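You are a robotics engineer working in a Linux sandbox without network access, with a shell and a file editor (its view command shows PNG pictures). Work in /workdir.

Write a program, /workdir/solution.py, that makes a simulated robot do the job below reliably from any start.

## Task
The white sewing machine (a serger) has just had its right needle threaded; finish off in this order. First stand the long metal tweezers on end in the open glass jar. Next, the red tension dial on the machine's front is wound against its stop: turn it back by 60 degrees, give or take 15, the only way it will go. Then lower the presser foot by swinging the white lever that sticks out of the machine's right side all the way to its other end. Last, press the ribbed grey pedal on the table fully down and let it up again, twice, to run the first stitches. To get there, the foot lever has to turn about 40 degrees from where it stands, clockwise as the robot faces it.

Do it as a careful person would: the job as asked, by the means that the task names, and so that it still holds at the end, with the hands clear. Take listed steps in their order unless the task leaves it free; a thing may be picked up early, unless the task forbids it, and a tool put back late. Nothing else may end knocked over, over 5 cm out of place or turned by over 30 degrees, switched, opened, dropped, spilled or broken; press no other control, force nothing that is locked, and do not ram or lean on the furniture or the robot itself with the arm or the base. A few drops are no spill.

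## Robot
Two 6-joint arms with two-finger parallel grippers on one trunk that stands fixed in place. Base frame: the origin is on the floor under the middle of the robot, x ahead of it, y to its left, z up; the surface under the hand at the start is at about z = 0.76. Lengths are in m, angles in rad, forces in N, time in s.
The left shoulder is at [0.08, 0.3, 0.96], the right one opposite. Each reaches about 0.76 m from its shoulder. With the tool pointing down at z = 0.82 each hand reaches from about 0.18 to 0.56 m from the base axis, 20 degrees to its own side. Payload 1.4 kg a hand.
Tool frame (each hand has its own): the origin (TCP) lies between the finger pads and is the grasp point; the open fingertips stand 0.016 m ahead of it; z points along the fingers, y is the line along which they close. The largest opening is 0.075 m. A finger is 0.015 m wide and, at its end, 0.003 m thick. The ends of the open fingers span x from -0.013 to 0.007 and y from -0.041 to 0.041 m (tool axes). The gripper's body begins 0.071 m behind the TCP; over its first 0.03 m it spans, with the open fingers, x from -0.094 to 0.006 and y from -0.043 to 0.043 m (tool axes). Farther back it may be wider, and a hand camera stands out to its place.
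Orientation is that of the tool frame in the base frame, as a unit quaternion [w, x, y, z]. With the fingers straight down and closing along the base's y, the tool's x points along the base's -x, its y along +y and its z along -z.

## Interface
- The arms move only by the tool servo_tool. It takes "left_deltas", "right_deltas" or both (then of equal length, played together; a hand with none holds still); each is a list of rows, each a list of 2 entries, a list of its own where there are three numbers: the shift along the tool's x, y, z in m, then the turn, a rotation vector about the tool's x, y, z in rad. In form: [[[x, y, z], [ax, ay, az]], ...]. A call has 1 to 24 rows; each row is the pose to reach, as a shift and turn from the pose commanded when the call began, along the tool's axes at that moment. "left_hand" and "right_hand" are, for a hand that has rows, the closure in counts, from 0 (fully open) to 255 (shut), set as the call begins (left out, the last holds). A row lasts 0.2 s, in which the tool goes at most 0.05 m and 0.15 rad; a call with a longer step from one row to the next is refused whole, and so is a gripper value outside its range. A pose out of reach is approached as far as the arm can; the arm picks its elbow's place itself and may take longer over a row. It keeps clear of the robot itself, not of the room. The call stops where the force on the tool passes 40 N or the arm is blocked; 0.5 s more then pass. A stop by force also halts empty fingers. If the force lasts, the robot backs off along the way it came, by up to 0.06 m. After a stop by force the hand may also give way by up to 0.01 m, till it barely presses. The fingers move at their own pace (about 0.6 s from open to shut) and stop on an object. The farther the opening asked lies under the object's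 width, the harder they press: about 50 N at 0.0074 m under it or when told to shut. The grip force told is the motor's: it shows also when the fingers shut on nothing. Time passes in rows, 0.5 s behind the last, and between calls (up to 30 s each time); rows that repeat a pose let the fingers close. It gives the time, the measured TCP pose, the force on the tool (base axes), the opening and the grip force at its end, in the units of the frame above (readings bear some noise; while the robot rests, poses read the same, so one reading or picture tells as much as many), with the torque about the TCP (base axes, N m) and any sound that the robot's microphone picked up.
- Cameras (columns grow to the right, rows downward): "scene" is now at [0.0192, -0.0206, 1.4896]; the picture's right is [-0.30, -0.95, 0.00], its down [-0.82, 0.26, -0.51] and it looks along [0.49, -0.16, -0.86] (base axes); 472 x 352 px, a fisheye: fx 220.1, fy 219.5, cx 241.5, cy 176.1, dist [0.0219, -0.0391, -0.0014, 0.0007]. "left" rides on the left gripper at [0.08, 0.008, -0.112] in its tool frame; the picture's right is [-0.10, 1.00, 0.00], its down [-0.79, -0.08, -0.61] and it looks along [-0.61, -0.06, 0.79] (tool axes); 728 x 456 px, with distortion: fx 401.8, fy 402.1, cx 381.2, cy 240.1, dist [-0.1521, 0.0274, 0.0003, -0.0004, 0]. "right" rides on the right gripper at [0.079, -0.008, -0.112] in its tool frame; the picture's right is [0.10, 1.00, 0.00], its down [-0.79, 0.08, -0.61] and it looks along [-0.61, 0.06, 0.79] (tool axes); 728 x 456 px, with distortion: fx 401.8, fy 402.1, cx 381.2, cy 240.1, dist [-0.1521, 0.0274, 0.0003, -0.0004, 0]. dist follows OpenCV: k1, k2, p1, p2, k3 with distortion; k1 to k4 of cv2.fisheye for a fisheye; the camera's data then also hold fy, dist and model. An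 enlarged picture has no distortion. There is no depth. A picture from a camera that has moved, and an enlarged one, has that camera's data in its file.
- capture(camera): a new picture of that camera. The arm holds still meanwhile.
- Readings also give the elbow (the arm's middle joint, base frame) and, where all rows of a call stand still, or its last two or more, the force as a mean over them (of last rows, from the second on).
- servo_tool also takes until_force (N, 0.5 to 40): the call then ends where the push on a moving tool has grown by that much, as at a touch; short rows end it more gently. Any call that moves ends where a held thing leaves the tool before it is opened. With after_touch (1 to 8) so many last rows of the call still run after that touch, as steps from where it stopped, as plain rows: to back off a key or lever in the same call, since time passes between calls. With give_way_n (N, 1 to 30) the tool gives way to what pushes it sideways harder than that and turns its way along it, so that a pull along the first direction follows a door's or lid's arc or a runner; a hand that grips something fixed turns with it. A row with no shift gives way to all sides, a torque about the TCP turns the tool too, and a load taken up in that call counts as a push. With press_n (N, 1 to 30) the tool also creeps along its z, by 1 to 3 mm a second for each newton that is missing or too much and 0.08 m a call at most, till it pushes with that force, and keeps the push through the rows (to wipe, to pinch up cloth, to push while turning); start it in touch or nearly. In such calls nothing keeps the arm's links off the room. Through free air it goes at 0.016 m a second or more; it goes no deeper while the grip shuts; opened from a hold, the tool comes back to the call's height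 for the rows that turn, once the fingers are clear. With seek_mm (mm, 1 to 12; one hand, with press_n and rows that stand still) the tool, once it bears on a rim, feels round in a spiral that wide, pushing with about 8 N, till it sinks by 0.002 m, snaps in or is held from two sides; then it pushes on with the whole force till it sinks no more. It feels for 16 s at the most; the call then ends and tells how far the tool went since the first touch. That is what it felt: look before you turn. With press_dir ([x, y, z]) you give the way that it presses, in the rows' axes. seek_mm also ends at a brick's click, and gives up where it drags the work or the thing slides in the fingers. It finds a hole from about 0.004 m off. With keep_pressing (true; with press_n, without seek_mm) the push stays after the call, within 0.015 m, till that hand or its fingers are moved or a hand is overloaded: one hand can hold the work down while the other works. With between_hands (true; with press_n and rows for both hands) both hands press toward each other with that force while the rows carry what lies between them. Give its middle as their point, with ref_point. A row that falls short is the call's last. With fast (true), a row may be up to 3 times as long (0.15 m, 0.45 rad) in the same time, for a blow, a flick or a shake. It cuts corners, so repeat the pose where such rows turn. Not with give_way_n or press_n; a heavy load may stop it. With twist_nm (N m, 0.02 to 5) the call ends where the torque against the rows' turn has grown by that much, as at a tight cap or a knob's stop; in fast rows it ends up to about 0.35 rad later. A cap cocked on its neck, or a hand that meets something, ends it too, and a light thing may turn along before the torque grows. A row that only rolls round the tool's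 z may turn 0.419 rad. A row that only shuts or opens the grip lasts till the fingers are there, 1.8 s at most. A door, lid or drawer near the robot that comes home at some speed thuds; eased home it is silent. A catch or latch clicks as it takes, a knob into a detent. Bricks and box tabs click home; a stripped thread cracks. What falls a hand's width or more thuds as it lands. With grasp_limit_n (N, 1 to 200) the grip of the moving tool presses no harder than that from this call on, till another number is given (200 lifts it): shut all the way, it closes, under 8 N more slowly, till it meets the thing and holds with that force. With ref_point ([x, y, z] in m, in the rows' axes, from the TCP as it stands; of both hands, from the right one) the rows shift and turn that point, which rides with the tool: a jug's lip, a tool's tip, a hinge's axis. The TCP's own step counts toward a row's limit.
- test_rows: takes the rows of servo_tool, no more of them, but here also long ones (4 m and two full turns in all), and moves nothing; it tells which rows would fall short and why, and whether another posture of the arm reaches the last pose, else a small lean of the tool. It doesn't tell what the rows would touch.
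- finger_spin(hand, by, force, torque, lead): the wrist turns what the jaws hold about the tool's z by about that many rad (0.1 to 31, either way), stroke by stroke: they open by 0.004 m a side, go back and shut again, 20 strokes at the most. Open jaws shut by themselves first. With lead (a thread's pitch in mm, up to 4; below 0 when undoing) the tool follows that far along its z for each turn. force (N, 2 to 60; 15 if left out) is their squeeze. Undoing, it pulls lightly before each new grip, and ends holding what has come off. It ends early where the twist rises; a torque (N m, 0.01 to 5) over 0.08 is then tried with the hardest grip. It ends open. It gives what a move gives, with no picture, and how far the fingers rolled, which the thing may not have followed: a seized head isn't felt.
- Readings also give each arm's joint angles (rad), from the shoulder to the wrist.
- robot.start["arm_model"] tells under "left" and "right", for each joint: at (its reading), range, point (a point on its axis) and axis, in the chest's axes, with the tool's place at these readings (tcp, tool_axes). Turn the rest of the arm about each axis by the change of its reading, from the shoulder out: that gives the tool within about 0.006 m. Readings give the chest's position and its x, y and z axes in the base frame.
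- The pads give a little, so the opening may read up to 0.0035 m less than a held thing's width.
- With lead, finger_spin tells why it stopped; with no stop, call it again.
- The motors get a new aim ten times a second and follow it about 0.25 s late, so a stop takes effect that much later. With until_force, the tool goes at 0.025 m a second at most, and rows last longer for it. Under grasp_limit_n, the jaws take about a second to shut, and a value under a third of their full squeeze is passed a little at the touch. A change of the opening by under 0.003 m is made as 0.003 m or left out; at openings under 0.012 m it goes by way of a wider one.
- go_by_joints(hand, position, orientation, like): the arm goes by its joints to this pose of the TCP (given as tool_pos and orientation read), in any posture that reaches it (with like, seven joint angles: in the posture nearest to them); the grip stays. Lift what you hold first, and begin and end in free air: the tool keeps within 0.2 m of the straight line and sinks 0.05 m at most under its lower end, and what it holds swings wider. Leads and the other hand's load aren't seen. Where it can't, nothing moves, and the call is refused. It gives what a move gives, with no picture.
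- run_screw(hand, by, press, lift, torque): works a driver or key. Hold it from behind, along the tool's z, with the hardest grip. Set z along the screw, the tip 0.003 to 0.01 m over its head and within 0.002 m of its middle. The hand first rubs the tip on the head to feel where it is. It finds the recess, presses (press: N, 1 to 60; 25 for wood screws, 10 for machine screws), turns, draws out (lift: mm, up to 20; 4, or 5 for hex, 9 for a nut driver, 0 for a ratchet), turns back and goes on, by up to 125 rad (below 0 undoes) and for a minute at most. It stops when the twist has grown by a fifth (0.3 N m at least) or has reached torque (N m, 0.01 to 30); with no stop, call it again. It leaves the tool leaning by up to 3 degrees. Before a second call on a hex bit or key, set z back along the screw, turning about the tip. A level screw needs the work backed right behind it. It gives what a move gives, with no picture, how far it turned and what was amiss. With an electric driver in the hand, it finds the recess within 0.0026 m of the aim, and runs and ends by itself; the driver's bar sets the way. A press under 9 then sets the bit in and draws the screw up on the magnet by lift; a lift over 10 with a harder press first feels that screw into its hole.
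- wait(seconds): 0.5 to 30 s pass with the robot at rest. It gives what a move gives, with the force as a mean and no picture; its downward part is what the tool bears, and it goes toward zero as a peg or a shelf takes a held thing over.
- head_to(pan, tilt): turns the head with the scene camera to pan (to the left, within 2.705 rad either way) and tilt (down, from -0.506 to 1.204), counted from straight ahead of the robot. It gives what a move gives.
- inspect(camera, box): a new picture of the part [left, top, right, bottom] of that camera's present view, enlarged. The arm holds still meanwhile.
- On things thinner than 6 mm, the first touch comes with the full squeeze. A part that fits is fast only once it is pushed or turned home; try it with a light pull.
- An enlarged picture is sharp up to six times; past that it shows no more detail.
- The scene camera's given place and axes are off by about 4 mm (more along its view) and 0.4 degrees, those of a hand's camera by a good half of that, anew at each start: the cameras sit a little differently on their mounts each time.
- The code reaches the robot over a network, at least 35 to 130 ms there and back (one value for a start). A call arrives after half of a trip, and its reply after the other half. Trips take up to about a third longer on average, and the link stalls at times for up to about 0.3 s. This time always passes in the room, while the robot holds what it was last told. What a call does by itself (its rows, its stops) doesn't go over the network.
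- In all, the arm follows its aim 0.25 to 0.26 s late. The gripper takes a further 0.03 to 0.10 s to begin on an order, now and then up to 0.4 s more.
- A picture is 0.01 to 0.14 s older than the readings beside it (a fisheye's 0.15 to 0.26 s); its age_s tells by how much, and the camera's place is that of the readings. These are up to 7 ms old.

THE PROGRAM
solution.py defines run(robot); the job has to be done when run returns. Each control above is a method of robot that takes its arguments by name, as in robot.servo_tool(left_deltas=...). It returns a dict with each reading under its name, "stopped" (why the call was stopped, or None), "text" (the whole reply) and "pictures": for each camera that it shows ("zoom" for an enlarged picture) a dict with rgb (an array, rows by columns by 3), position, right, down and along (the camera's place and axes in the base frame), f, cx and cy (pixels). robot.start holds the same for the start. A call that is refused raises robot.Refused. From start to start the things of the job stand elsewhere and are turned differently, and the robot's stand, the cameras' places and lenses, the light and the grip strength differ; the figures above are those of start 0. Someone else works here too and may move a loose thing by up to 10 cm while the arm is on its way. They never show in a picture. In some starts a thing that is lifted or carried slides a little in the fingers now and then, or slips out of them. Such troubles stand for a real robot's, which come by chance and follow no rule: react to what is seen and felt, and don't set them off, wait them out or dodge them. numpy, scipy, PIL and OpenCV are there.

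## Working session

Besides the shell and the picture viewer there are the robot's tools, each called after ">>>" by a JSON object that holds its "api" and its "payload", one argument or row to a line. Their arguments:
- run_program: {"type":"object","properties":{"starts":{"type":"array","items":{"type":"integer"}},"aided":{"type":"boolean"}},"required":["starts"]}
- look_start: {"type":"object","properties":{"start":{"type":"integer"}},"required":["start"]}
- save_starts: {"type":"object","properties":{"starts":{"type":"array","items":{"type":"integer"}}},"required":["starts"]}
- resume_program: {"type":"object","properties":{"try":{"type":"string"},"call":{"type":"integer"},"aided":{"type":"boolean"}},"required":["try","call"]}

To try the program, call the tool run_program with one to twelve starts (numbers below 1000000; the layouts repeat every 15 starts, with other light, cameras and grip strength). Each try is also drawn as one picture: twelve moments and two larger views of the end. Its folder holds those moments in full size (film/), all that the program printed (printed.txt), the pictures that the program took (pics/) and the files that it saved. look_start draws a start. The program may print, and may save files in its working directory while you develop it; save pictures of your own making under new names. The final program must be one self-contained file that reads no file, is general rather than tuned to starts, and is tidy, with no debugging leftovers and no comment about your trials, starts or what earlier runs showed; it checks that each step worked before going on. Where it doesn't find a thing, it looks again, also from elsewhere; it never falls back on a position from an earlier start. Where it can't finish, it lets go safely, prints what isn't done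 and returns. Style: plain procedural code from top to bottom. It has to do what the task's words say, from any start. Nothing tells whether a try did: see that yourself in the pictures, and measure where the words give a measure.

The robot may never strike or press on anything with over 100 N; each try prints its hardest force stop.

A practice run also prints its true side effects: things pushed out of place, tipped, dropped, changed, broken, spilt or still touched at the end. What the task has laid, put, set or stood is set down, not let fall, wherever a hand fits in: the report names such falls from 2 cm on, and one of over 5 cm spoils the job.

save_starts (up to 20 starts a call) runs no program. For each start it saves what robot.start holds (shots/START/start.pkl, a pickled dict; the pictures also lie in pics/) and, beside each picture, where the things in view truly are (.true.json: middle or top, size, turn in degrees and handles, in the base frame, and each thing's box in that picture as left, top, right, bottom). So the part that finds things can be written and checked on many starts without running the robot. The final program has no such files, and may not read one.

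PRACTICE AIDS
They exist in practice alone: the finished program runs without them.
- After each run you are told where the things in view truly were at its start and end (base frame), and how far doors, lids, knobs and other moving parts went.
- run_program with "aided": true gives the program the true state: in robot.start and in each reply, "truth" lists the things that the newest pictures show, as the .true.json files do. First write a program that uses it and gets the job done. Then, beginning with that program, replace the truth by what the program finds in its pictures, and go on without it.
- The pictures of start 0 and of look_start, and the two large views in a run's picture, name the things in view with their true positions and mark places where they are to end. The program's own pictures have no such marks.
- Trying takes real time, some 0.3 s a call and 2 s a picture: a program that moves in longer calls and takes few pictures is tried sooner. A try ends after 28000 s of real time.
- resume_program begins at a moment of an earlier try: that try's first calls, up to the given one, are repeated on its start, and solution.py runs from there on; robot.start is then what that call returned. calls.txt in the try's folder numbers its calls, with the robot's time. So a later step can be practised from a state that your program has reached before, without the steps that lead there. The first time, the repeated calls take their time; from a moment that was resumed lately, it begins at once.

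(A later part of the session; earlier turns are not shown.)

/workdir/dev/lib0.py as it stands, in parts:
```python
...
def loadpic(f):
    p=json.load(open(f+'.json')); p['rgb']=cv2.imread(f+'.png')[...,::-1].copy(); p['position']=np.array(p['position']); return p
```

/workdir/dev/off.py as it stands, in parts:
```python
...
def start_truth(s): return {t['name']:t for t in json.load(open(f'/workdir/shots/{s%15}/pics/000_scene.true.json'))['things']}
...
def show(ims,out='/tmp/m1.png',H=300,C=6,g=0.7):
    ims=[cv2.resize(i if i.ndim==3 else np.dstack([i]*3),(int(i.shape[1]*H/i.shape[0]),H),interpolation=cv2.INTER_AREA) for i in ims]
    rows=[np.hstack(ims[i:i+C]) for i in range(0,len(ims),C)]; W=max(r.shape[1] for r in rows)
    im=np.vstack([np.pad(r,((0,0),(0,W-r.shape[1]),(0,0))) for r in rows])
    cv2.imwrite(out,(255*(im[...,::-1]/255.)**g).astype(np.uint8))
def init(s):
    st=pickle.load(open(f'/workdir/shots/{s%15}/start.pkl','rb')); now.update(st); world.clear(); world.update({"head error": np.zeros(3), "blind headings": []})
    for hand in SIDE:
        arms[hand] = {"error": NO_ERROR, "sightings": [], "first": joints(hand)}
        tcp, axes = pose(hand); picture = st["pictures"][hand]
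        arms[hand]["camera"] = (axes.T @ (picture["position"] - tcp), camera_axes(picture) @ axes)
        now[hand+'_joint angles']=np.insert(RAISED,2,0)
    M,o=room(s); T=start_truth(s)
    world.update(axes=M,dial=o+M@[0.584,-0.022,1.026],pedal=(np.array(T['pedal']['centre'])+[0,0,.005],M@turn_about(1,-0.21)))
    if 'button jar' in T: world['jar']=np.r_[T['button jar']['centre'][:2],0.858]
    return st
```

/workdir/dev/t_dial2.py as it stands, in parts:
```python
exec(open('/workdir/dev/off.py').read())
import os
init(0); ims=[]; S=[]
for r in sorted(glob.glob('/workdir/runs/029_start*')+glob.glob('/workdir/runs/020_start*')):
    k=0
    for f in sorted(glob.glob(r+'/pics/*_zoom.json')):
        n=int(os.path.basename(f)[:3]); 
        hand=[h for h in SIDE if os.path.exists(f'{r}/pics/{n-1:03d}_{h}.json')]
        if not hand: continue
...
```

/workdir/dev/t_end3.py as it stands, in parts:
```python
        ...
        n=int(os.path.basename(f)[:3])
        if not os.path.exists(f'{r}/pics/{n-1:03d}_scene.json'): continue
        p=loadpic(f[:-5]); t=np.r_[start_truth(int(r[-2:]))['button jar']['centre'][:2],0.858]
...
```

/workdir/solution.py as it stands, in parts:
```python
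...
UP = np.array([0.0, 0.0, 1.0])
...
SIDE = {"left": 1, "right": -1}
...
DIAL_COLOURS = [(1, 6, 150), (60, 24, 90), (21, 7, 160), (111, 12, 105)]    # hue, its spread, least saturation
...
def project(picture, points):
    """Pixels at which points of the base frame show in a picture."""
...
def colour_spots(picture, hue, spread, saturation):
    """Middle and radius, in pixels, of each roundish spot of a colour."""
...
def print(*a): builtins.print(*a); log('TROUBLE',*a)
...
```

View /tmp/m1.png

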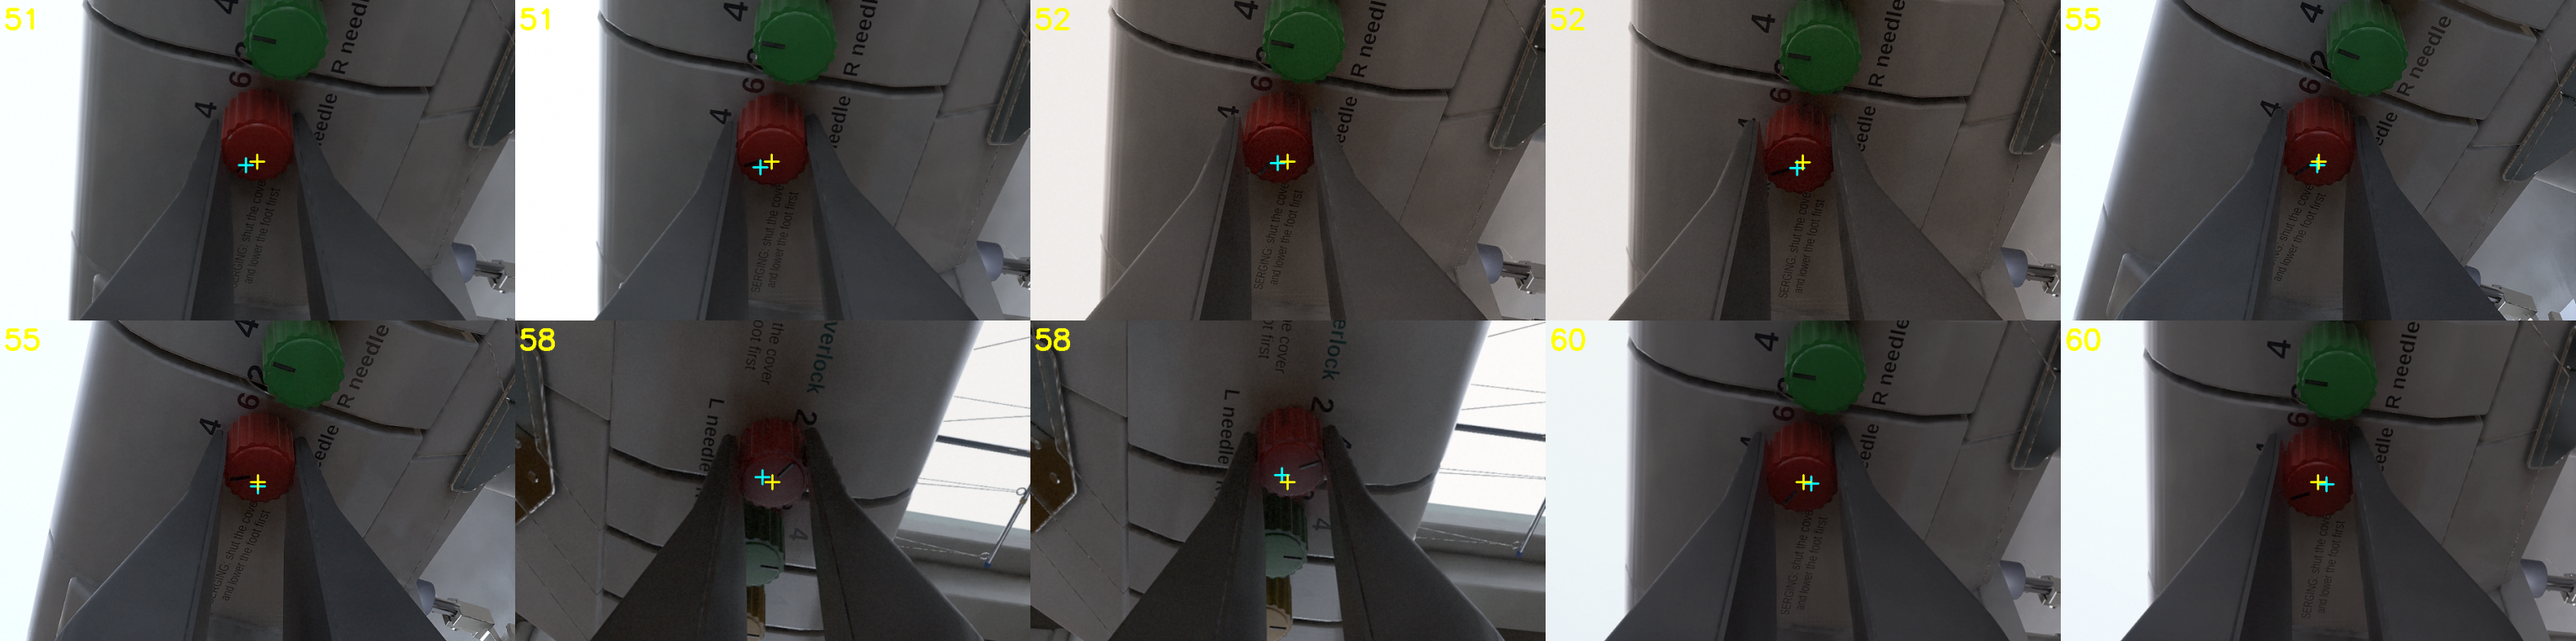

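```bash
cd /workdir; cat dev/p[0-9]_*.py > solution.py; python3 -m py_compile solution.py; awk 'length>122' solution.py; cp solution.py dev/old/final_v2.py; cat > dev/fin.py <<'EOF'
# montage of the last jar look and the last dial look of each try of a run
exec(open('/workdir/dev/off.py').read())
import os
ims=[]
for r in sorted(glob.glob('/workdir/runs/'+sys.argv[1]+'_start*')):
    jar=dial=None; t=np.r_[start_truth(int(r.split('start')[1]))['button jar']['centre'][:2],0.858]
    for f in sorted(glob.glob(r+'/pics/*_zoom.json')):
        n=int(os.path.basename(f)[:3]); p=loadpic(f[:-5]); h=p['rgb'].shape[0]
        if os.path.exists(f'{r}/pics/{n-1:03d}_scene.json'):
            if np.linalg.norm(project(p,t+UP*0.05)-h/2)<30: jar=p['rgb'][h//5:h-h//10,h//7:h-h//7]
        else:
            reds=colour_spots(p,*DIAL_COLOURS[0])
            if len(reds) and reds[:,2].max()>0.1*h and len(colour_spots(p,*DIAL_COLOURS[1])):
                w=p['rgb'].shape[1]; dial=p['rgb'][:,w//2-h//2:w//2+h//2]
    for i in (jar,dial):
        i=np.zeros((300,300,3),np.uint8) if i is None else cv2.resize(i,(300,300)); cv2.putText(i,r.split('start')[1],(5,30),0,1,(255,255,0),2); ims.append(i)
show(ims,H=240,C=8)
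EOF
```

```text
(no output)
```

>>> {"api": "run_program", "payload": {
  "starts": [63,64,65,66,67,68,69,70,71,72,73,74]
}}

```text
start 63: the program ran to its end; ended at 347 s after 273 calls; force stops 0; side effects: none; picture: runs/031_start63/film.png
truly, at the start (base frame, m): button jar middle [0.283, 0.026, 0.809], turned 112.0 degrees; foot lever middle [0.712, -0.158, 0.951], turned to 36.0 degrees (shut -8.0, open 36.0); pedal middle [0.492, -0.25, 0.797], turned to -0.0 degrees (shut 0.0, open 12.0); foot control middle [0.492, -0.25, 0.769], turned -90.0 degrees; woven swatch middle [0.49, 0.369, 0.761], its own corners [[0.424, 0.409, 0.761], [0.43, 0.324, 0.761], [0.555, 0.33, 0.761], [0.549, 0.414, 0.761]], 100% lying open; serger plug middle [0.485, -0.435, 0.801], turned -90.0 degrees; woven swatch middle [0.495, 0.484, 0.761], its own corners [[0.436, 0.533, 0.761], [0.429, 0.449, 0.761], [0.553, 0.435, 0.761], [0.56, 0.519, 0.761]], 100% lying open; pin dish middle [0.645, 0.322, 0.771], turned -90.0 degrees; front cover middle [0.567, -0.08, 0.786], turned to 90.0 degrees (shut 0.0, open 90.0); serger cord middle [0.694, -0.31, 0.792]; needle pack middle [0.685, 0.4, 0.763], turned -96.0 degrees; jersey swatch middle [0.49, 0.594, 0.76], its own corners [[0.425, 0.635, 0.76], [0.429, 0.55, 0.76], [0.554, 0.554, 0.76], [0.55, 0.638, 0.76]], 100% lying open; foot control cord middle [0.717, -0.238, 0.788]; thread cone middle [0.712, -0.429, 0.84], turned -20.0 degrees; looper air button middle [0.664, -0.085, 0.86], slid to -0.0 (shut 0.0, open 0.002); feed dog middle [0.67, 0.065, 0.869], slid to 0.0 (shut -0.003, open 0.003)
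truly, at the end (base frame, m): button jar middle [0.283, 0.026, 0.809], turned 112.0 degrees; foot lever middle [0.712, -0.171, 0.928], turned to -8.0 degrees (shut -8.0, open 36.0); pedal middle [0.492, -0.25, 0.797], turned to -0.0 degrees (shut 0.0, open 12.0)
truly, parts that move: foot lever turns from -8 (shut) to 36 (open) degrees: 36 at the start, -8 to 36 on the way, -8 at the end; pedal turns from 0 (shut) to 12 (open) degrees: -0 at the start, -0 to 12 on the way, -0 at the end; front cover turns from 0 (shut) to 90 (open) degrees: 90 at the start, 90 to 90 on the way, 90 at the end; looper air button slides from 0 (shut) to 2 (open) mm: -0 at the start, -0 to -0 on the way, -0 at the end; feed dog slides from -3 (shut) to 3 (open) mm: 0 at the start, 0 to 0 on the way, 0 at the end; threading lever turns from 0 (shut) to 80 (open) degrees: -0 at the start, -0 to -0 on the way, -0 at the end; looper fine-tuning knob turns from -90 (shut) to 50 (open) degrees: -0 at the start, -0 to -0 on the way, -0 at the end; red tension dial turns from -60 (shut) to 60 (open) degrees: -60 at the start, -60 to -0.9 on the way, -0.9 at the end

start 64: the program ran to its end; ended at 391 s after 312 calls; force stops 0; side effects: none; picture: runs/031_start64/film.png
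truly, at the start (base frame, m): button jar middle [0.267, -0.251, 0.809], turned -171.0 degrees; foot lever middle [0.357, -0.651, 0.951], turned to 36.0 degrees (shut -8.0, open 36.0); pedal middle [0.136, -0.56, 0.797], turned to -0.0 degrees (shut 0.0, open 12.0); feed dog middle [0.484, -0.463, 0.869], slid to 0.0 (shut -0.003, open 0.003); needle bar middle [0.483, -0.466, 0.927], slid to 0.0 (shut 0.0, open 0.025); presser foot middle [0.497, -0.477, 0.892], slid to 0.005 (shut -0.001, open 0.005); front cover middle [0.309, -0.493, 0.786], turned to 90.0 degrees (shut 0.0, open 90.0); white thread tail middle [0.543, -0.486, 0.872]; serger middle [0.455, -0.599, 1.005], turned -135.0 degrees; woven swatch middle [0.572, -0.121, 0.761], its own corners [[0.554, -0.046, 0.761], [0.498, -0.11, 0.761], [0.59, -0.194, 0.761], [0.645, -0.13, 0.761]], 100% lying open; pin dish middle [0.648, -0.264, 0.771], turned -135.0 degrees; needle pack middle [0.732, -0.237, 0.763], turned -141.0 degrees; woven swatch middle [0.656, -0.043, 0.761], its own corners [[0.65, 0.034, 0.761], [0.585, -0.021, 0.761], [0.663, -0.119, 0.761], [0.728, -0.064, 0.761]], 100% lying open; laminated threading chart middle [0.726, -0.502, 0.896], turned -135.0 degrees; foot control middle [0.136, -0.56, 0.769], turned -135.0 degrees; workbook middle [0.704, -0.537, 0.897], turned -135.0 degrees
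truly, at the end (base frame, m): button jar middle [0.267, -0.251, 0.809], turned -171.0 degrees; foot lever middle [0.348, -0.66, 0.928], turned to -8.0 degrees (shut -8.0, open 36.0); pedal middle [0.136, -0.56, 0.797], turned to -0.0 degrees (shut 0.0, open 12.0)
truly, parts that move: foot lever turns from -8 (shut) to 36 (open) degrees: 36 at the start, -8 to 36 on the way, -8 at the end; pedal turns from 0 (shut) to 12 (open) degrees: -0 at the start, -0 to 12 on the way, -0 at the end; feed dog slides from -3 (shut) to 3 (open) mm: 0 at the start, 0 to 0 on the way, 0 at the end; needle bar slides from 0 (shut) to 25 (open) mm: 0 at the start, 0 to 0 on the way, 0 at the end; presser foot slides from -1 (shut) to 5 (open) mm: 5 at the start, 4.6 to 5 on the way, 4.6 at the end; front cover turns from 0 (shut) to 90 (open) degrees: 90 at the start, 90 to 90 on the way, 90 at the end; red tension dial turns from -60 (shut) to 60 (open) degrees: -60 at the start, -60 to -0.3 on the way, -0.3 at the end; blue tension dial turns from -60 (shut) to 60 (open) degrees: -0 at the start, -0 to -0 on the way, 0 at the end

start 65: the program ran to its end; ended at 391 s after 317 calls; force stops 0; side effects: tension green was changed; picture: runs/031_start65/film.png
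truly, at the start (base frame, m): tweezers middle [0.224, -0.035, 0.764], turned 115.0 degrees; button jar middle [0.315, 0.172, 0.809], turned -115.0 degrees; pedal middle [0.489, 0.136, 0.797], turned to -0.0 degrees (shut 0.0, open 12.0); front cover middle [0.422, 0.309, 0.786], turned to 90.0 degrees (shut 0.0, open 90.0); feed dog middle [0.392, 0.484, 0.869], slid to 0.0 (shut -0.003, open 0.003); needle bar middle [0.395, 0.483, 0.927], slid to 0.0 (shut 0.0, open 0.025); presser foot middle [0.406, 0.497, 0.892], slid to 0.005 (shut -0.001, open 0.005); tweezer leg middle [0.233, -0.039, 0.764], turned to -0.0 degrees (shut 0.0, open 5.0); serger middle [0.529, 0.455, 1.005], turned -45.0 degrees; white thread tail middle [0.415, 0.543, 0.872]; foot control middle [0.49, 0.136, 0.769], turned -45.0 degrees; foot control cord middle [0.64, 0.304, 0.788]; pin dish middle [0.193, 0.648, 0.771], turned -45.0 degrees; serger cord middle [0.675, 0.236, 0.792]; woven swatch middle [0.05, 0.572, 0.761], its own corners [[-0.025, 0.554, 0.761], [0.039, 0.498, 0.761], [0.124, 0.59, 0.761], [0.06, 0.645, 0.761]], 100% lying open; serger plug middle [0.615, 0.0, 0.801], turned -45.0 degrees
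truly, at the end (base frame, m): button jar middle [0.315, 0.172, 0.809], turned -115.0 degrees; foot lever middle [0.589, 0.348, 0.928], turned to -8.0 degrees (shut -8.0, open 36.0); pedal middle [0.489, 0.136, 0.797], turned to -0.0 degrees (shut 0.0, open 12.0)
truly, parts that move: pedal turns from 0 (shut) to 12 (open) degrees: -0 at the start, -0 to 12 on the way, -0 at the end; front cover turns from 0 (shut) to 90 (open) degrees: 90 at the start, 90 to 90 on the way, 90 at the end; feed dog slides from -3 (shut) to 3 (open) mm: 0 at the start, 0 to 0 on the way, 0 at the end; needle bar slides from 0 (shut) to 25 (open) mm: 0 at the start, 0 to 0 on the way, 0 at the end; presser foot slides from -1 (shut) to 5 (open) mm: 5 at the start, 4.9 to 5 on the way, 4.9 at the end; tweezer leg turns from 0 (shut) to 5 (open) degrees: -0 at the start, -0 to 3.9 on the way, -0 at the end; foot lever turns from -8 (shut) to 36 (open) degrees: 36 at the start, -8 to 36 on the way, -8 at the end; red tension dial turns from -60 (shut) to 60 (open) degrees: -60 at the start, -60 to 1.3 on the way, 0.8 at the end

start 66: the program ran to its end; ended at 346 s after 279 calls; force stops 0; side effects: none; picture: runs/031_start66/film.png
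truly, at the start (base frame, m): tweezers middle [0.348, -0.201, 0.764], turned 37.0 degrees; button jar middle [0.311, 0.059, 0.809], turned 40.0 degrees; foot lever middle [0.762, -0.258, 0.951], turned to 36.0 degrees (shut -8.0, open 36.0); pedal middle [0.542, -0.35, 0.797], turned to -0.0 degrees (shut 0.0, open 12.0); tweezer leg middle [0.345, -0.21, 0.764], turned to -0.0 degrees (shut 0.0, open 5.0); foot control middle [0.542, -0.35, 0.769], turned -90.0 degrees; woven swatch middle [0.54, 0.269, 0.761], its own corners [[0.474, 0.309, 0.761], [0.48, 0.224, 0.761], [0.605, 0.23, 0.761], [0.599, 0.314, 0.761]], 100% lying open; woven swatch middle [0.545, 0.384, 0.761], its own corners [[0.486, 0.433, 0.761], [0.479, 0.349, 0.761], [0.603, 0.335, 0.761], [0.61, 0.419, 0.761]], 100% lying open; jersey swatch middle [0.54, 0.494, 0.76], its own corners [[0.475, 0.535, 0.76], [0.479, 0.45, 0.76], [0.604, 0.454, 0.76], [0.6, 0.538, 0.76]], 100% lying open; front cover middle [0.617, -0.18, 0.786], turned to 90.0 degrees (shut 0.0, open 90.0); serger plug middle [0.535, -0.535, 0.801], turned -90.0 degrees; lint brush middle [0.671, 0.369, 0.765], turned -85.0 degrees; pin dish middle [0.695, 0.222, 0.771], turned -90.0 degrees; fabric offcut middle [0.545, 0.572, 0.761], its own corners [[0.497, 0.582, 0.761], [0.501, 0.558, 0.761], [0.593, 0.563, 0.761], [0.588, 0.588, 0.761]], 100% lying open; threading lever middle [0.696, -0.15, 0.823], turned to -0.0 degrees (shut 0.0, open 80.0); needle pack middle [0.735, 0.3, 0.763], turned -96.0 degrees
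truly, at the end (base frame, m): button jar middle [0.311, 0.059, 0.809], turned 40.0 degrees; foot lever middle [0.762, -0.271, 0.928], turned to -8.0 degrees (shut -8.0, open 36.0); pedal middle [0.542, -0.35, 0.797], turned to -0.0 degrees (shut 0.0, open 12.0)
truly, parts that move: foot lever turns from -8 (shut) to 36 (open) degrees: 36 at the start, -8 to 36 on the way, -8 at the end; pedal turns from 0 (shut) to 12 (open) degrees: -0 at the start, -0 to 12 on the way, -0 at the end; tweezer leg turns from 0 (shut) to 5 (open) degrees: -0 at the start, -0 to 4.6 on the way, -0 at the end; front cover turns from 0 (shut) to 90 (open) degrees: 90 at the start, 90 to 90 on the way, 90 at the end; threading lever turns from 0 (shut) to 80 (open) degrees: -0 at the start, -0 to -0 on the way, -0 at the end; looper fine-tuning knob turns from -90 (shut) to 50 (open) degrees: -0 at the start, -0 to -0 on the way, 0 at the end; feed dog slides from -3 (shut) to 3 (open) mm: 0 at the start, 0 to 0 on the way, 0 at the end; presser foot slides from -1 (shut) to 5 (open) mm: 5 at the start, 4.9 to 5 on the way, 4.9 at the end

start 67: the program ran to its end; ended at 317 s after 272 calls; force stops 0; side effects: none; picture: runs/031_start67/film.png
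truly, at the start (base frame, m): tweezers middle [0.269, -0.26, 0.764], turned 133.0 degrees; button jar middle [0.245, -0.032, 0.809], turned 2.0 degrees; foot lever middle [0.662, -0.208, 0.951], turned to 36.0 degrees (shut -8.0, open 36.0); pedal middle [0.442, -0.3, 0.797], turned to -0.0 degrees (shut 0.0, open 12.0); foot control middle [0.442, -0.3, 0.769], turned -90.0 degrees; woven swatch middle [0.44, 0.319, 0.761], its own corners [[0.374, 0.359, 0.761], [0.38, 0.274, 0.761], [0.505, 0.28, 0.761], [0.499, 0.364, 0.761]], 100% lying open; tweezer leg middle [0.278, -0.262, 0.764], turned to -0.0 degrees (shut 0.0, open 5.0); woven swatch middle [0.445, 0.434, 0.761], its own corners [[0.386, 0.483, 0.761], [0.379, 0.399, 0.761], [0.503, 0.385, 0.761], [0.51, 0.469, 0.761]], 100% lying open; serger plug middle [0.435, -0.485, 0.801], turned -90.0 degrees; front cover middle [0.517, -0.13, 0.786], turned to 90.0 degrees (shut 0.0, open 90.0); pin dish middle [0.595, 0.272, 0.771], turned -90.0 degrees; lint brush middle [0.571, 0.419, 0.765], turned -85.0 degrees; needle pack middle [0.635, 0.35, 0.763], turned -96.0 degrees; serger cord middle [0.644, -0.36, 0.792]; jersey swatch middle [0.44, 0.544, 0.76], its own corners [[0.375, 0.585, 0.76], [0.379, 0.5, 0.76], [0.504, 0.504, 0.76], [0.5, 0.588, 0.76]], 100% lying open; threading lever middle [0.596, -0.1, 0.823], turned to -0.0 degrees (shut 0.0, open 80.0)
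truly, at the end (base frame, m): button jar middle [0.245, -0.032, 0.809], turned 2.0 degrees; foot lever middle [0.662, -0.221, 0.928], turned to -8.0 degrees (shut -8.0, open 36.0); pedal middle [0.442, -0.3, 0.797], turned to -0.0 degrees (shut 0.0, open 12.0)
truly, parts that move: foot lever turns from -8 (shut) to 36 (open) degrees: 36 at the start, -8 to 36 on the way, -8 at the end; pedal turns from 0 (shut) to 12 (open) degrees: -0 at the start, -0 to 12 on the way, -0 at the end; tweezer leg turns from 0 (shut) to 5 (open) degrees: -0 at the start, -0 to 4.6 on the way, -0 at the end; front cover turns from 0 (shut) to 90 (open) degrees: 90 at the start, 90 to 90 on the way, 90 at the end; threading lever turns from 0 (shut) to 80 (open) degrees: -0 at the start, -0 to -0 on the way, -0 at the end; looper fine-tuning knob turns from -90 (shut) to 50 (open) degrees: -0 at the start, -0 to -0 on the way, -0 at the end; feed dog slides from -3 (shut) to 3 (open) mm: 0 at the start, 0 to 0 on the way, 0 at the end; red tension dial turns from -60 (shut) to 60 (open) degrees: -60 at the start, -60 to -1.3 on the way, -1.3 at the end

start 68: the program ran to its end; ended at 321 s after 267 calls; force stops 0; side effects: none; picture: runs/031_start68/film.png
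truly, at the start (base frame, m): button jar middle [0.35, -0.09, 0.809], turned 61.0 degrees; foot lever middle [0.662, -0.158, 0.951], turned to 36.0 degrees (shut -8.0, open 36.0); pedal middle [0.442, -0.25, 0.797], turned to -0.0 degrees (shut 0.0, open 12.0); foot control middle [0.442, -0.25, 0.769], turned -90.0 degrees; woven swatch middle [0.44, 0.369, 0.761], its own corners [[0.374, 0.409, 0.761], [0.38, 0.324, 0.761], [0.505, 0.33, 0.761], [0.499, 0.414, 0.761]], 100% lying open; serger plug middle [0.435, -0.435, 0.801], turned -90.0 degrees; tweezer leg middle [0.258, -0.281, 0.764], turned to -0.0 degrees (shut 0.0, open 5.0); woven swatch middle [0.445, 0.484, 0.761], its own corners [[0.386, 0.533, 0.761], [0.379, 0.449, 0.761], [0.503, 0.435, 0.761], [0.51, 0.519, 0.761]], 100% lying open; pin dish middle [0.595, 0.322, 0.771], turned -90.0 degrees; serger cord middle [0.644, -0.31, 0.792]; lint brush middle [0.571, 0.469, 0.765], turned -85.0 degrees; front cover middle [0.517, -0.08, 0.786], turned to 90.0 degrees (shut 0.0, open 90.0); foot control cord middle [0.667, -0.238, 0.788]; thread cone middle [0.662, -0.429, 0.84], turned -20.0 degrees; looper air button middle [0.614, -0.085, 0.86], slid to -0.0 (shut 0.0, open 0.002); stitch length dial middle [0.666, -0.137, 0.89], turned to 0.0 degrees (shut -60.0, open 60.0)
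truly, at the end (base frame, m): button jar middle [0.35, -0.09, 0.809], turned 61.0 degrees; foot lever middle [0.662, -0.171, 0.928], turned to -8.0 degrees (shut -8.0, open 36.0); pedal middle [0.442, -0.25, 0.797], turned to -0.0 degrees (shut 0.0, open 12.0)
truly, parts that move: foot lever turns from -8 (shut) to 36 (open) degrees: 36 at the start, -8 to 36 on the way, -8 at the end; pedal turns from 0 (shut) to 12 (open) degrees: -0 at the start, -0 to 12 on the way, -0 at the end; tweezer leg turns from 0 (shut) to 5 (open) degrees: -0 at the start, -0 to 4.6 on the way, -0 at the end; front cover turns from 0 (shut) to 90 (open) degrees: 90 at the start, 90 to 90 on the way, 90 at the end; looper air button slides from 0 (shut) to 2 (open) mm: -0 at the start, -0 to -0 on the way, -0 at the end; stitch length dial turns from -60 (shut) to 60 (open) degrees: 0 at the start, 0 to 0 on the way, 0 at the end; threading lever turns from 0 (shut) to 80 (open) degrees: -0 at the start, -0 to -0 on the way, -0 at the end; looper fine-tuning knob turns from -90 (shut) to 50 (open) degrees: -0 at the start, -0 to -0 on the way, -0 at the end

start 69: the program ran to its end; ended at 315 s after 277 calls; force stops 0; side effects: none; picture: runs/031_start69/film.png
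truly, at the start (base frame, m): tweezers middle [0.302, -0.257, 0.764], turned -126.0 degrees; button jar middle [0.353, -0.055, 0.809], turned -30.0 degrees; foot lever middle [0.662, -0.158, 0.951], turned to 36.0 degrees (shut -8.0, open 36.0); pedal middle [0.442, -0.25, 0.797], turned to -0.0 degrees (shut 0.0, open 12.0); foot control middle [0.442, -0.25, 0.769], turned -90.0 degrees; woven swatch middle [0.44, 0.369, 0.761], its own corners [[0.374, 0.409, 0.761], [0.38, 0.324, 0.761], [0.505, 0.33, 0.761], [0.499, 0.414, 0.761]], 100% lying open; serger plug middle [0.435, -0.435, 0.801], turned -90.0 degrees; tweezer leg middle [0.302, -0.247, 0.764], turned to -0.0 degrees (shut 0.0, open 5.0); woven swatch middle [0.445, 0.484, 0.761], its own corners [[0.386, 0.533, 0.761], [0.379, 0.449, 0.761], [0.503, 0.435, 0.761], [0.51, 0.519, 0.761]], 100% lying open; pin dish middle [0.595, 0.322, 0.771], turned -90.0 degrees; serger cord middle [0.644, -0.31, 0.792]; lint brush middle [0.571, 0.469, 0.765], turned -85.0 degrees; front cover middle [0.517, -0.08, 0.786], turned to 90.0 degrees (shut 0.0, open 90.0); needle pack middle [0.635, 0.4, 0.763], turned -96.0 degrees; foot control cord middle [0.667, -0.238, 0.788]; thread cone middle [0.662, -0.429, 0.84], turned -20.0 degrees
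truly, at the end (base frame, m): button jar middle [0.353, -0.055, 0.809], turned -30.0 degrees; foot lever middle [0.662, -0.171, 0.928], turned to -8.0 degrees (shut -8.0, open 36.0); pedal middle [0.442, -0.25, 0.797], turned to -0.0 degrees (shut 0.0, open 12.0)
truly, parts that move: foot lever turns from -8 (shut) to 36 (open) degrees: 36 at the start, -8 to 36 on the way, -8 at the end; pedal turns from 0 (shut) to 12 (open) degrees: -0 at the start, -0 to 12 on the way, -0 at the end; tweezer leg turns from 0 (shut) to 5 (open) degrees: -0 at the start, -0 to 4.6 on the way, -0 at the end; front cover turns from 0 (shut) to 90 (open) degrees: 90 at the start, 90 to 90 on the way, 90 at the end; looper air button slides from 0 (shut) to 2 (open) mm: -0 at the start, -0 to -0 on the way, -0 at the end; threading lever turns from 0 (shut) to 80 (open) degrees: -0 at the start, -0 to -0 on the way, -0 at the end; looper fine-tuning knob turns from -90 (shut) to 50 (open) degrees: -0 at the start, -0 to -0 on the way, -0 at the end; red tension dial turns from -60 (shut) to 60 (open) degrees: -60 at the start, -60 to -0.5 on the way, -0.5 at the end

start 70: the program ran to its end; ended at 346 s after 283 calls; force stops 0; side effects: none; picture: runs/031_start70/film.png
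truly, at the start (base frame, m): tweezers middle [0.255, -0.492, 0.764], turned -123.0 degrees; button jar middle [0.416, -0.25, 0.809], turned -31.0 degrees; foot lever middle [0.498, -0.721, 0.951], turned to 36.0 degrees (shut -8.0, open 36.0); pedal middle [0.277, -0.631, 0.797], turned to -0.0 degrees (shut 0.0, open 12.0); foot control middle [0.278, -0.631, 0.769], turned -135.0 degrees; serger plug middle [0.141, -0.757, 0.801], turned -135.0 degrees; tweezer leg middle [0.254, -0.483, 0.764], turned to -0.0 degrees (shut 0.0, open 5.0); front cover middle [0.45, -0.564, 0.786], turned to 90.0 degrees (shut 0.0, open 90.0); serger cord middle [0.378, -0.816, 0.792]; foot control cord middle [0.445, -0.782, 0.788]; thread cone middle [0.306, -0.912, 0.84], turned -65.0 degrees; cherry board top [0.311, -0.86, 0.782], turned -135.0 degrees; thread cone middle [0.398, -0.946, 0.84], turned -135.0 degrees; serger middle [0.596, -0.67, 1.005], turned -135.0 degrees
truly, at the end (base frame, m): button jar middle [0.417, -0.25, 0.809], turned -31.0 degrees; pedal middle [0.277, -0.631, 0.797], turned to -0.0 degrees (shut 0.0, open 12.0)
truly, parts that move: foot lever turns from -8 (shut) to 36 (open) degrees: 36 at the start, -8 to 36 on the way, -8 at the end; pedal turns from 0 (shut) to 12 (open) degrees: -0 at the start, -0 to 12 on the way, -0 at the end; tweezer leg turns from 0 (shut) to 5 (open) degrees: -0 at the start, -0 to 4.6 on the way, -0 at the end; front cover turns from 0 (shut) to 90 (open) degrees: 90 at the start, 90 to 90 on the way, 90 at the end; red tension dial turns from -60 (shut) to 60 (open) degrees: -60 at the start, -60 to -0.2 on the way, -0.2 at the end; green tension dial turns from -60 (shut) to 60 (open) degrees: -0 at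 the start, -0 to -0 on the way, 0 at the end; yellow tension dial turns from -60 (shut) to 60 (open) degrees: -0 at the start, -0 to -0 on the way, 0 at the end; blue tension dial turns from -60 (shut) to 60 (open) degrees: -0 at the start, -0 to -0 on the way, 0 at the end

start 71: the program ran to its end; ended at 344 s after 296 calls; force stops 0; side effects: none; picture: runs/031_start71/film.png
truly, at the start (base frame, m): tweezers middle [0.419, -0.196, 0.764], turned 29.0 degrees; button jar middle [0.425, -0.034, 0.809], turned -81.0 degrees; foot lever middle [0.762, -0.258, 0.951], turned to 36.0 degrees (shut -8.0, open 36.0); pedal middle [0.542, -0.35, 0.797], turned to -0.0 degrees (shut 0.0, open 12.0); tweezer leg middle [0.415, -0.205, 0.764], turned to -0.0 degrees (shut 0.0, open 5.0); foot control middle [0.542, -0.35, 0.769], turned -90.0 degrees; woven swatch middle [0.54, 0.269, 0.761], its own corners [[0.474, 0.309, 0.761], [0.48, 0.224, 0.761], [0.605, 0.23, 0.761], [0.599, 0.314, 0.761]], 100% lying open; woven swatch middle [0.545, 0.384, 0.761], its own corners [[0.486, 0.433, 0.761], [0.479, 0.349, 0.761], [0.603, 0.335, 0.761], [0.61, 0.419, 0.761]], 100% lying open; front cover middle [0.617, -0.18, 0.786], turned to 90.0 degrees (shut 0.0, open 90.0); jersey swatch middle [0.54, 0.494, 0.76], its own corners [[0.475, 0.535, 0.76], [0.479, 0.45, 0.76], [0.604, 0.454, 0.76], [0.6, 0.538, 0.76]], 100% lying open; serger plug middle [0.535, -0.535, 0.801], turned -90.0 degrees; lint brush middle [0.671, 0.369, 0.765], turned -85.0 degrees; pin dish middle [0.695, 0.222, 0.771], turned -90.0 degrees; looper air button middle [0.714, -0.185, 0.86], slid to -0.0 (shut 0.0, open 0.002); fabric offcut middle [0.545, 0.572, 0.761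], its own corners [[0.497, 0.582, 0.761], [0.501, 0.558, 0.761], [0.593, 0.563, 0.761], [0.588, 0.588, 0.761]], 100% lying open; threading lever middle [0.696, -0.15, 0.823], turned to -0.0 degrees (shut 0.0, open 80.0)
truly, at the end (base frame, m): button jar middle [0.425, -0.034, 0.809], turned -81.0 degrees; foot lever middle [0.762, -0.271, 0.928], turned to -8.0 degrees (shut -8.0, open 36.0); pedal middle [0.542, -0.35, 0.797], turned to -0.0 degrees (shut 0.0, open 12.0)
truly, parts that move: foot lever turns from -8 (shut) to 36 (open) degrees: 36 at the start, -8 to 36 on the way, -8 at the end; pedal turns from 0 (shut) to 12 (open) degrees: -0 at the start, -0 to 12 on the way, -0 at the end; tweezer leg turns from 0 (shut) to 5 (open) degrees: -0 at the start, -0 to 4.6 on the way, -0 at the end; front cover turns from 0 (shut) to 90 (open) degrees: 90 at the start, 90 to 90 on the way, 90 at the end; looper air button slides from 0 (shut) to 2 (open) mm: -0 at the start, -0 to -0 on the way, -0 at the end; threading lever turns from 0 (shut) to 80 (open) degrees: -0 at the start, -0 to -0 on the way, -0 at the end; looper fine-tuning knob turns from -90 (shut) to 50 (open) degrees: -0 at the start, -0 to -0 on the way, 0 at the end; feed dog slides from -3 (shut) to 3 (open) mm: 0 at the start, 0 to 0 on the way, 0 at the end

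start 72: the program ran to its end; ended at 440 s after 355 calls; force stops 0; side effects: none; picture: runs/031_start72/film.png
truly, at the start (base frame, m): button jar middle [0.349, -0.081, 0.809], turned -129.0 degrees; pedal middle [0.492, -0.35, 0.797], turned to -0.0 degrees (shut 0.0, open 12.0); woven swatch middle [0.49, 0.269, 0.761], its own corners [[0.424, 0.309, 0.761], [0.43, 0.224, 0.761], [0.555, 0.23, 0.761], [0.549, 0.314, 0.761]], 100% lying open; foot control middle [0.492, -0.35, 0.769], turned -90.0 degrees; woven swatch middle [0.495, 0.384, 0.761], its own corners [[0.436, 0.433, 0.761], [0.429, 0.349, 0.761], [0.553, 0.335, 0.761], [0.56, 0.419, 0.761]], 100% lying open; front cover middle [0.567, -0.18, 0.786], turned to 90.0 degrees (shut 0.0, open 90.0); jersey swatch middle [0.49, 0.494, 0.76], its own corners [[0.425, 0.535, 0.76], [0.429, 0.45, 0.76], [0.554, 0.454, 0.76], [0.55, 0.538, 0.76]], 100% lying open; lint brush middle [0.621, 0.369, 0.765], turned -85.0 degrees; serger plug middle [0.485, -0.535, 0.801], turned -90.0 degrees; pin dish middle [0.645, 0.222, 0.771], turned -90.0 degrees; threading lever middle [0.646, -0.15, 0.823], turned to -0.0 degrees (shut 0.0, open 80.0); tailors chalk middle [0.603, 0.485, 0.763], turned -90.0 degrees; needle pack middle [0.685, 0.3, 0.763], turned -96.0 degrees; fabric offcut middle [0.495, 0.572, 0.761], its own corners [[0.447, 0.582, 0.761], [0.451, 0.558, 0.761], [0.543, 0.563, 0.761], [0.538, 0.588, 0.761]], 100% lying open; needle pack middle [0.689, 0.355, 0.763], turned -89.0 degrees; serger cord middle [0.694, -0.41, 0.792]
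truly, at the end (base frame, m): tweezers middle [0.343, -0.082, 0.831], turned 65.0 degrees; button jar middle [0.349, -0.081, 0.809], turned -129.0 degrees; red tension dial middle [0.641, -0.122, 1.026], turned to -2.1 degrees (shut -60.0, open 60.0); foot lever middle [0.712, -0.271, 0.928], turned to -8.0 degrees (shut -8.0, open 36.0); pedal middle [0.492, -0.35, 0.797], turned to -0.0 degrees (shut 0.0, open 12.0)
truly, parts that move: pedal turns from 0 (shut) to 12 (open) degrees: -0 at the start, -0 to 12 on the way, -0 at the end; front cover turns from 0 (shut) to 90 (open) degrees: 90 at the start, 90 to 90 on the way, 90 at the end; threading lever turns from 0 (shut) to 80 (open) degrees: -0 at the start, -0 to -0 on the way, -0 at the end; differential feed dial turns from -60 (shut) to 60 (open) degrees: 0 at the start, 0 to 0 on the way, -0 at the end; looper fine-tuning knob turns from -90 (shut) to 50 (open) degrees: -0 at the start, -0 to -0 on the way, 0 at the end; feed dog slides from -3 (shut) to 3 (open) mm: 0 at the start, 0 to 0 on the way, 0 at the end; needle bar slides from 0 (shut) to 25 (open) mm: 0 at the start, 0 to 0 on the way, 0 at the end; presser foot slides from -1 (shut) to 5 (open) mm: 5 at the start, 4.9 to 5 on the way, 4.9 at the end

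start 73: the program ran to its end; ended at 351 s after 285 calls; force stops 0; side effects: none; picture: runs/031_start73/film.png
truly, at the start (base frame, m): tweezers middle [0.42, 0.02, 0.764], turned 45.0 degrees; button jar middle [0.245, 0.196, 0.809], turned 107.0 degrees; pedal middle [0.525, 0.171, 0.797], turned to -0.0 degrees (shut 0.0, open 12.0); front cover middle [0.458, 0.344, 0.786], turned to 90.0 degrees (shut 0.0, open 90.0); threading lever middle [0.492, 0.421, 0.823], turned to -0.0 degrees (shut 0.0, open 80.0); looper fine-tuning knob middle [0.519, 0.469, 0.878], turned to -0.0 degrees (shut -90.0, open 50.0); foot control middle [0.525, 0.171, 0.769], turned -45.0 degrees; serger middle [0.564, 0.49, 1.005], turned -45.0 degrees; foot control cord middle [0.676, 0.339, 0.788]; tweezer leg middle [0.419, 0.01, 0.764], turned to -0.0 degrees (shut 0.0, open 5.0); serger cord middle [0.71, 0.272, 0.792]; serger plug middle [0.651, 0.035, 0.801], turned -45.0 degrees; cherry board top [0.754, 0.205, 0.782], turned -45.0 degrees; thread cone middle [0.806, 0.2, 0.84], turned 25.0 degrees; thread cone middle [0.795, 0.463, 0.849], turned 75.0 degrees; pin dish middle [0.228, 0.684, 0.771], turned -45.0 degrees
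truly, at the end (base frame, m): button jar middle [0.245, 0.196, 0.809], turned 107.0 degrees; foot lever middle [0.624, 0.383, 0.928], turned to -8.0 degrees (shut -8.0, open 36.0); pedal middle [0.525, 0.171, 0.797], turned to -0.0 degrees (shut 0.0, open 12.0)
truly, parts that move: pedal turns from 0 (shut) to 12 (open) degrees: -0 at the start, -0 to 12 on the way, -0 at the end; front cover turns from 0 (shut) to 90 (open) degrees: 90 at the start, 90 to 90 on the way, 90 at the end; threading lever turns from 0 (shut) to 80 (open) degrees: -0 at the start, -0 to -0 on the way, -0 at the end; looper fine-tuning knob turns from -90 (shut) to 50 (open) degrees: -0 at the start, -0 to -0 on the way, 0 at the end; tweezer leg turns from 0 (shut) to 5 (open) degrees: -0 at the start, -0 to 4.6 on the way, -0 at the end; foot lever turns from -8 (shut) to 36 (open) degrees: 36 at the start, -8 to 36 on the way, -8 at the end; red tension dial turns from -60 (shut) to 60 (open) degrees: -60 at the start, -60 to -0.1 on the way, -0.1 at the end; green tension dial turns from -60 (shut) to 60 (open) degrees: -0 at the start, -0 to -0 on the way, 0 at the end

start 74: the program ran to its end; ended at 342 s after 293 calls; force stops 0; side effects: none; picture: runs/031_start74/film.png
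truly, at the start (base frame, m): tweezers middle [0.421, -0.192, 0.764], turned 69.0 degrees; button jar middle [0.282, -0.102, 0.809], turned -73.0 degrees; foot lever middle [0.762, -0.208, 0.951], turned to 36.0 degrees (shut -8.0, open 36.0); pedal middle [0.542, -0.3, 0.797], turned to -0.0 degrees (shut 0.0, open 12.0); tweezer leg middle [0.424, -0.201, 0.764], turned to -0.0 degrees (shut 0.0, open 5.0); foot control middle [0.542, -0.3, 0.769], turned -90.0 degrees; woven swatch middle [0.54, 0.319, 0.761], its own corners [[0.474, 0.359, 0.761], [0.48, 0.274, 0.761], [0.605, 0.28, 0.761], [0.599, 0.364, 0.761]], 100% lying open; woven swatch middle [0.545, 0.434, 0.761], its own corners [[0.486, 0.483, 0.761], [0.479, 0.399, 0.761], [0.603, 0.385, 0.761], [0.61, 0.469, 0.761]], 100% lying open; serger plug middle [0.535, -0.485, 0.801], turned -90.0 degrees; front cover middle [0.617, -0.13, 0.786], turned to 90.0 degrees (shut 0.0, open 90.0); jersey swatch middle [0.54, 0.544, 0.76], its own corners [[0.475, 0.585, 0.76], [0.479, 0.5, 0.76], [0.604, 0.504, 0.76], [0.6, 0.588, 0.76]], 100% lying open; lint brush middle [0.671, 0.419, 0.765], turned -85.0 degrees; pin dish middle [0.695, 0.272, 0.771], turned -90.0 degrees; looper air button middle [0.714, -0.135, 0.86], slid to -0.0 (shut 0.0, open 0.002); needle pack middle [0.735, 0.35, 0.763], turned -96.0 degrees; threading lever middle [0.696, -0.1, 0.823], turned to -0.0 degrees (shut 0.0, open 80.0)
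truly, at the end (base frame, m): button jar middle [0.282, -0.102, 0.809], turned -73.0 degrees; foot lever middle [0.762, -0.221, 0.928], turned to -8.0 degrees (shut -8.0, open 36.0); pedal middle [0.542, -0.3, 0.797], turned to -0.0 degrees (shut 0.0, open 12.0)
truly, parts that move: foot lever turns from -8 (shut) to 36 (open) degrees: 36 at the start, -8 to 36 on the way, -8 at the end; pedal turns from 0 (shut) to 12 (open) degrees: -0 at the start, -0 to 12 on the way, -0 at the end; tweezer leg turns from 0 (shut) to 5 (open) degrees: -0 at the start, -0 to 4.6 on the way, -0 at the end; front cover turns from 0 (shut) to 90 (open) degrees: 90 at the start, 90 to 90 on the way, 90 at the end; looper air button slides from 0 (shut) to 2 (open) mm: -0 at the start, -0 to -0 on the way, -0 at the end; threading lever turns from 0 (shut) to 80 (open) degrees: -0 at the start, -0 to -0 on the way, -0 at the end; stitch length dial turns from -60 (shut) to 60 (open) degrees: 0 at the start, 0 to 0 on the way, 0 at the end; looper fine-tuning knob turns from -90 (shut) to 50 (open) degrees: -0 at the start, -0 to -0 on the way, -0 at the end
```

```bash
cd /workdir; cmp solution.py dev/old/final_v2.py && echo same; cat runs/031_start*/printed.txt; python3 dev/fin.py 031; cp /tmp/m1.png /tmp/m2.png; cat > /tmp/t.py <<'EOF'
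exec(open('/workdir/dev/off.py').read())
import os
r='/workdir/runs/031_start65'; ims=[]
for f in sorted(glob.glob(r+'/pics/*_zoom.json')):
    n=int(os.path.basename(f)[:3]); p=loadpic(f[:-5])
    hand=[h for h in SIDE if os.path.exists(f'{r}/pics/{n-1:03d}_{h}.json')]
    if hand and len(colour_spots(p,*DIAL_COLOURS[1])) and len(colour_spots(p,*DIAL_COLOURS[0])):
        print(n,hand,p['position'],p['along'])
        i=p['rgb'].copy(); cv2.putText(i,f'{n}{hand[0][0]}',(5,40),0,1.3,(255,255,0),3); ims.append(i)
show(ims[-6:],H=400,C=3)
EOF
python3 /tmp/t.py
```

```text
same
70 ['right'] [ 0.217 -0.011  0.994] [0.275, 0.9563, 0.0999]
76 ['right'] [0.16  0.165 1.029] [0.945, 0.3192, -0.0701]
81 ['right'] [0.254 0.2   1.234] [0.7582, 0.277, -0.5903]
87 ['right'] [0.233 0.13  1.271] [0.2692, 0.6266, -0.7314]
92 ['right'] [0.214 0.196 1.012] [0.7555, 0.5258, 0.3911]
97 ['right'] [ 0.205 -0.043  1.094] [0.7253, 0.6855, -0.0636]
102 ['right'] [ 0.314 -0.051  1.122] [0.0411, 0.9888, -0.1434]
189 ['left'] [0.228 0.285 1.042] [0.9955, 0.0601, -0.0724]
194 ['left'] [0.336 0.142 1.046] [0.2551, 0.9658, 0.047]
199 ['left'] [0.217 0.277 1.236] [0.6648, 0.0427, -0.7458]
205 ['left'] [0.243 0.266 1.004] [0.7641, 0.5836, 0.2748]
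209 ['left'] [0.342 0.151 1.14 ] [0.3949, 0.9056, -0.1542]
213 ['left'] [0.202 0.236 1.245] [0.5825, 0.6183, -0.5278]
218 ['left'] [0.229 0.273 1.005] [0.9243, 0.2106, 0.3184]
225 ['left'] [0.272 0.352 1.028] [0.9908, 0.13, -0.0376]
238 ['left'] [0.27  0.353 1.03 ] [0.9912, 0.1277, -0.0343]
252 ['left'] [0.272 0.35  1.032] [0.9907, 0.1322, -0.0318]
264 ['left'] [0.273 0.35  1.032] [0.9901, 0.133, -0.0455]
```

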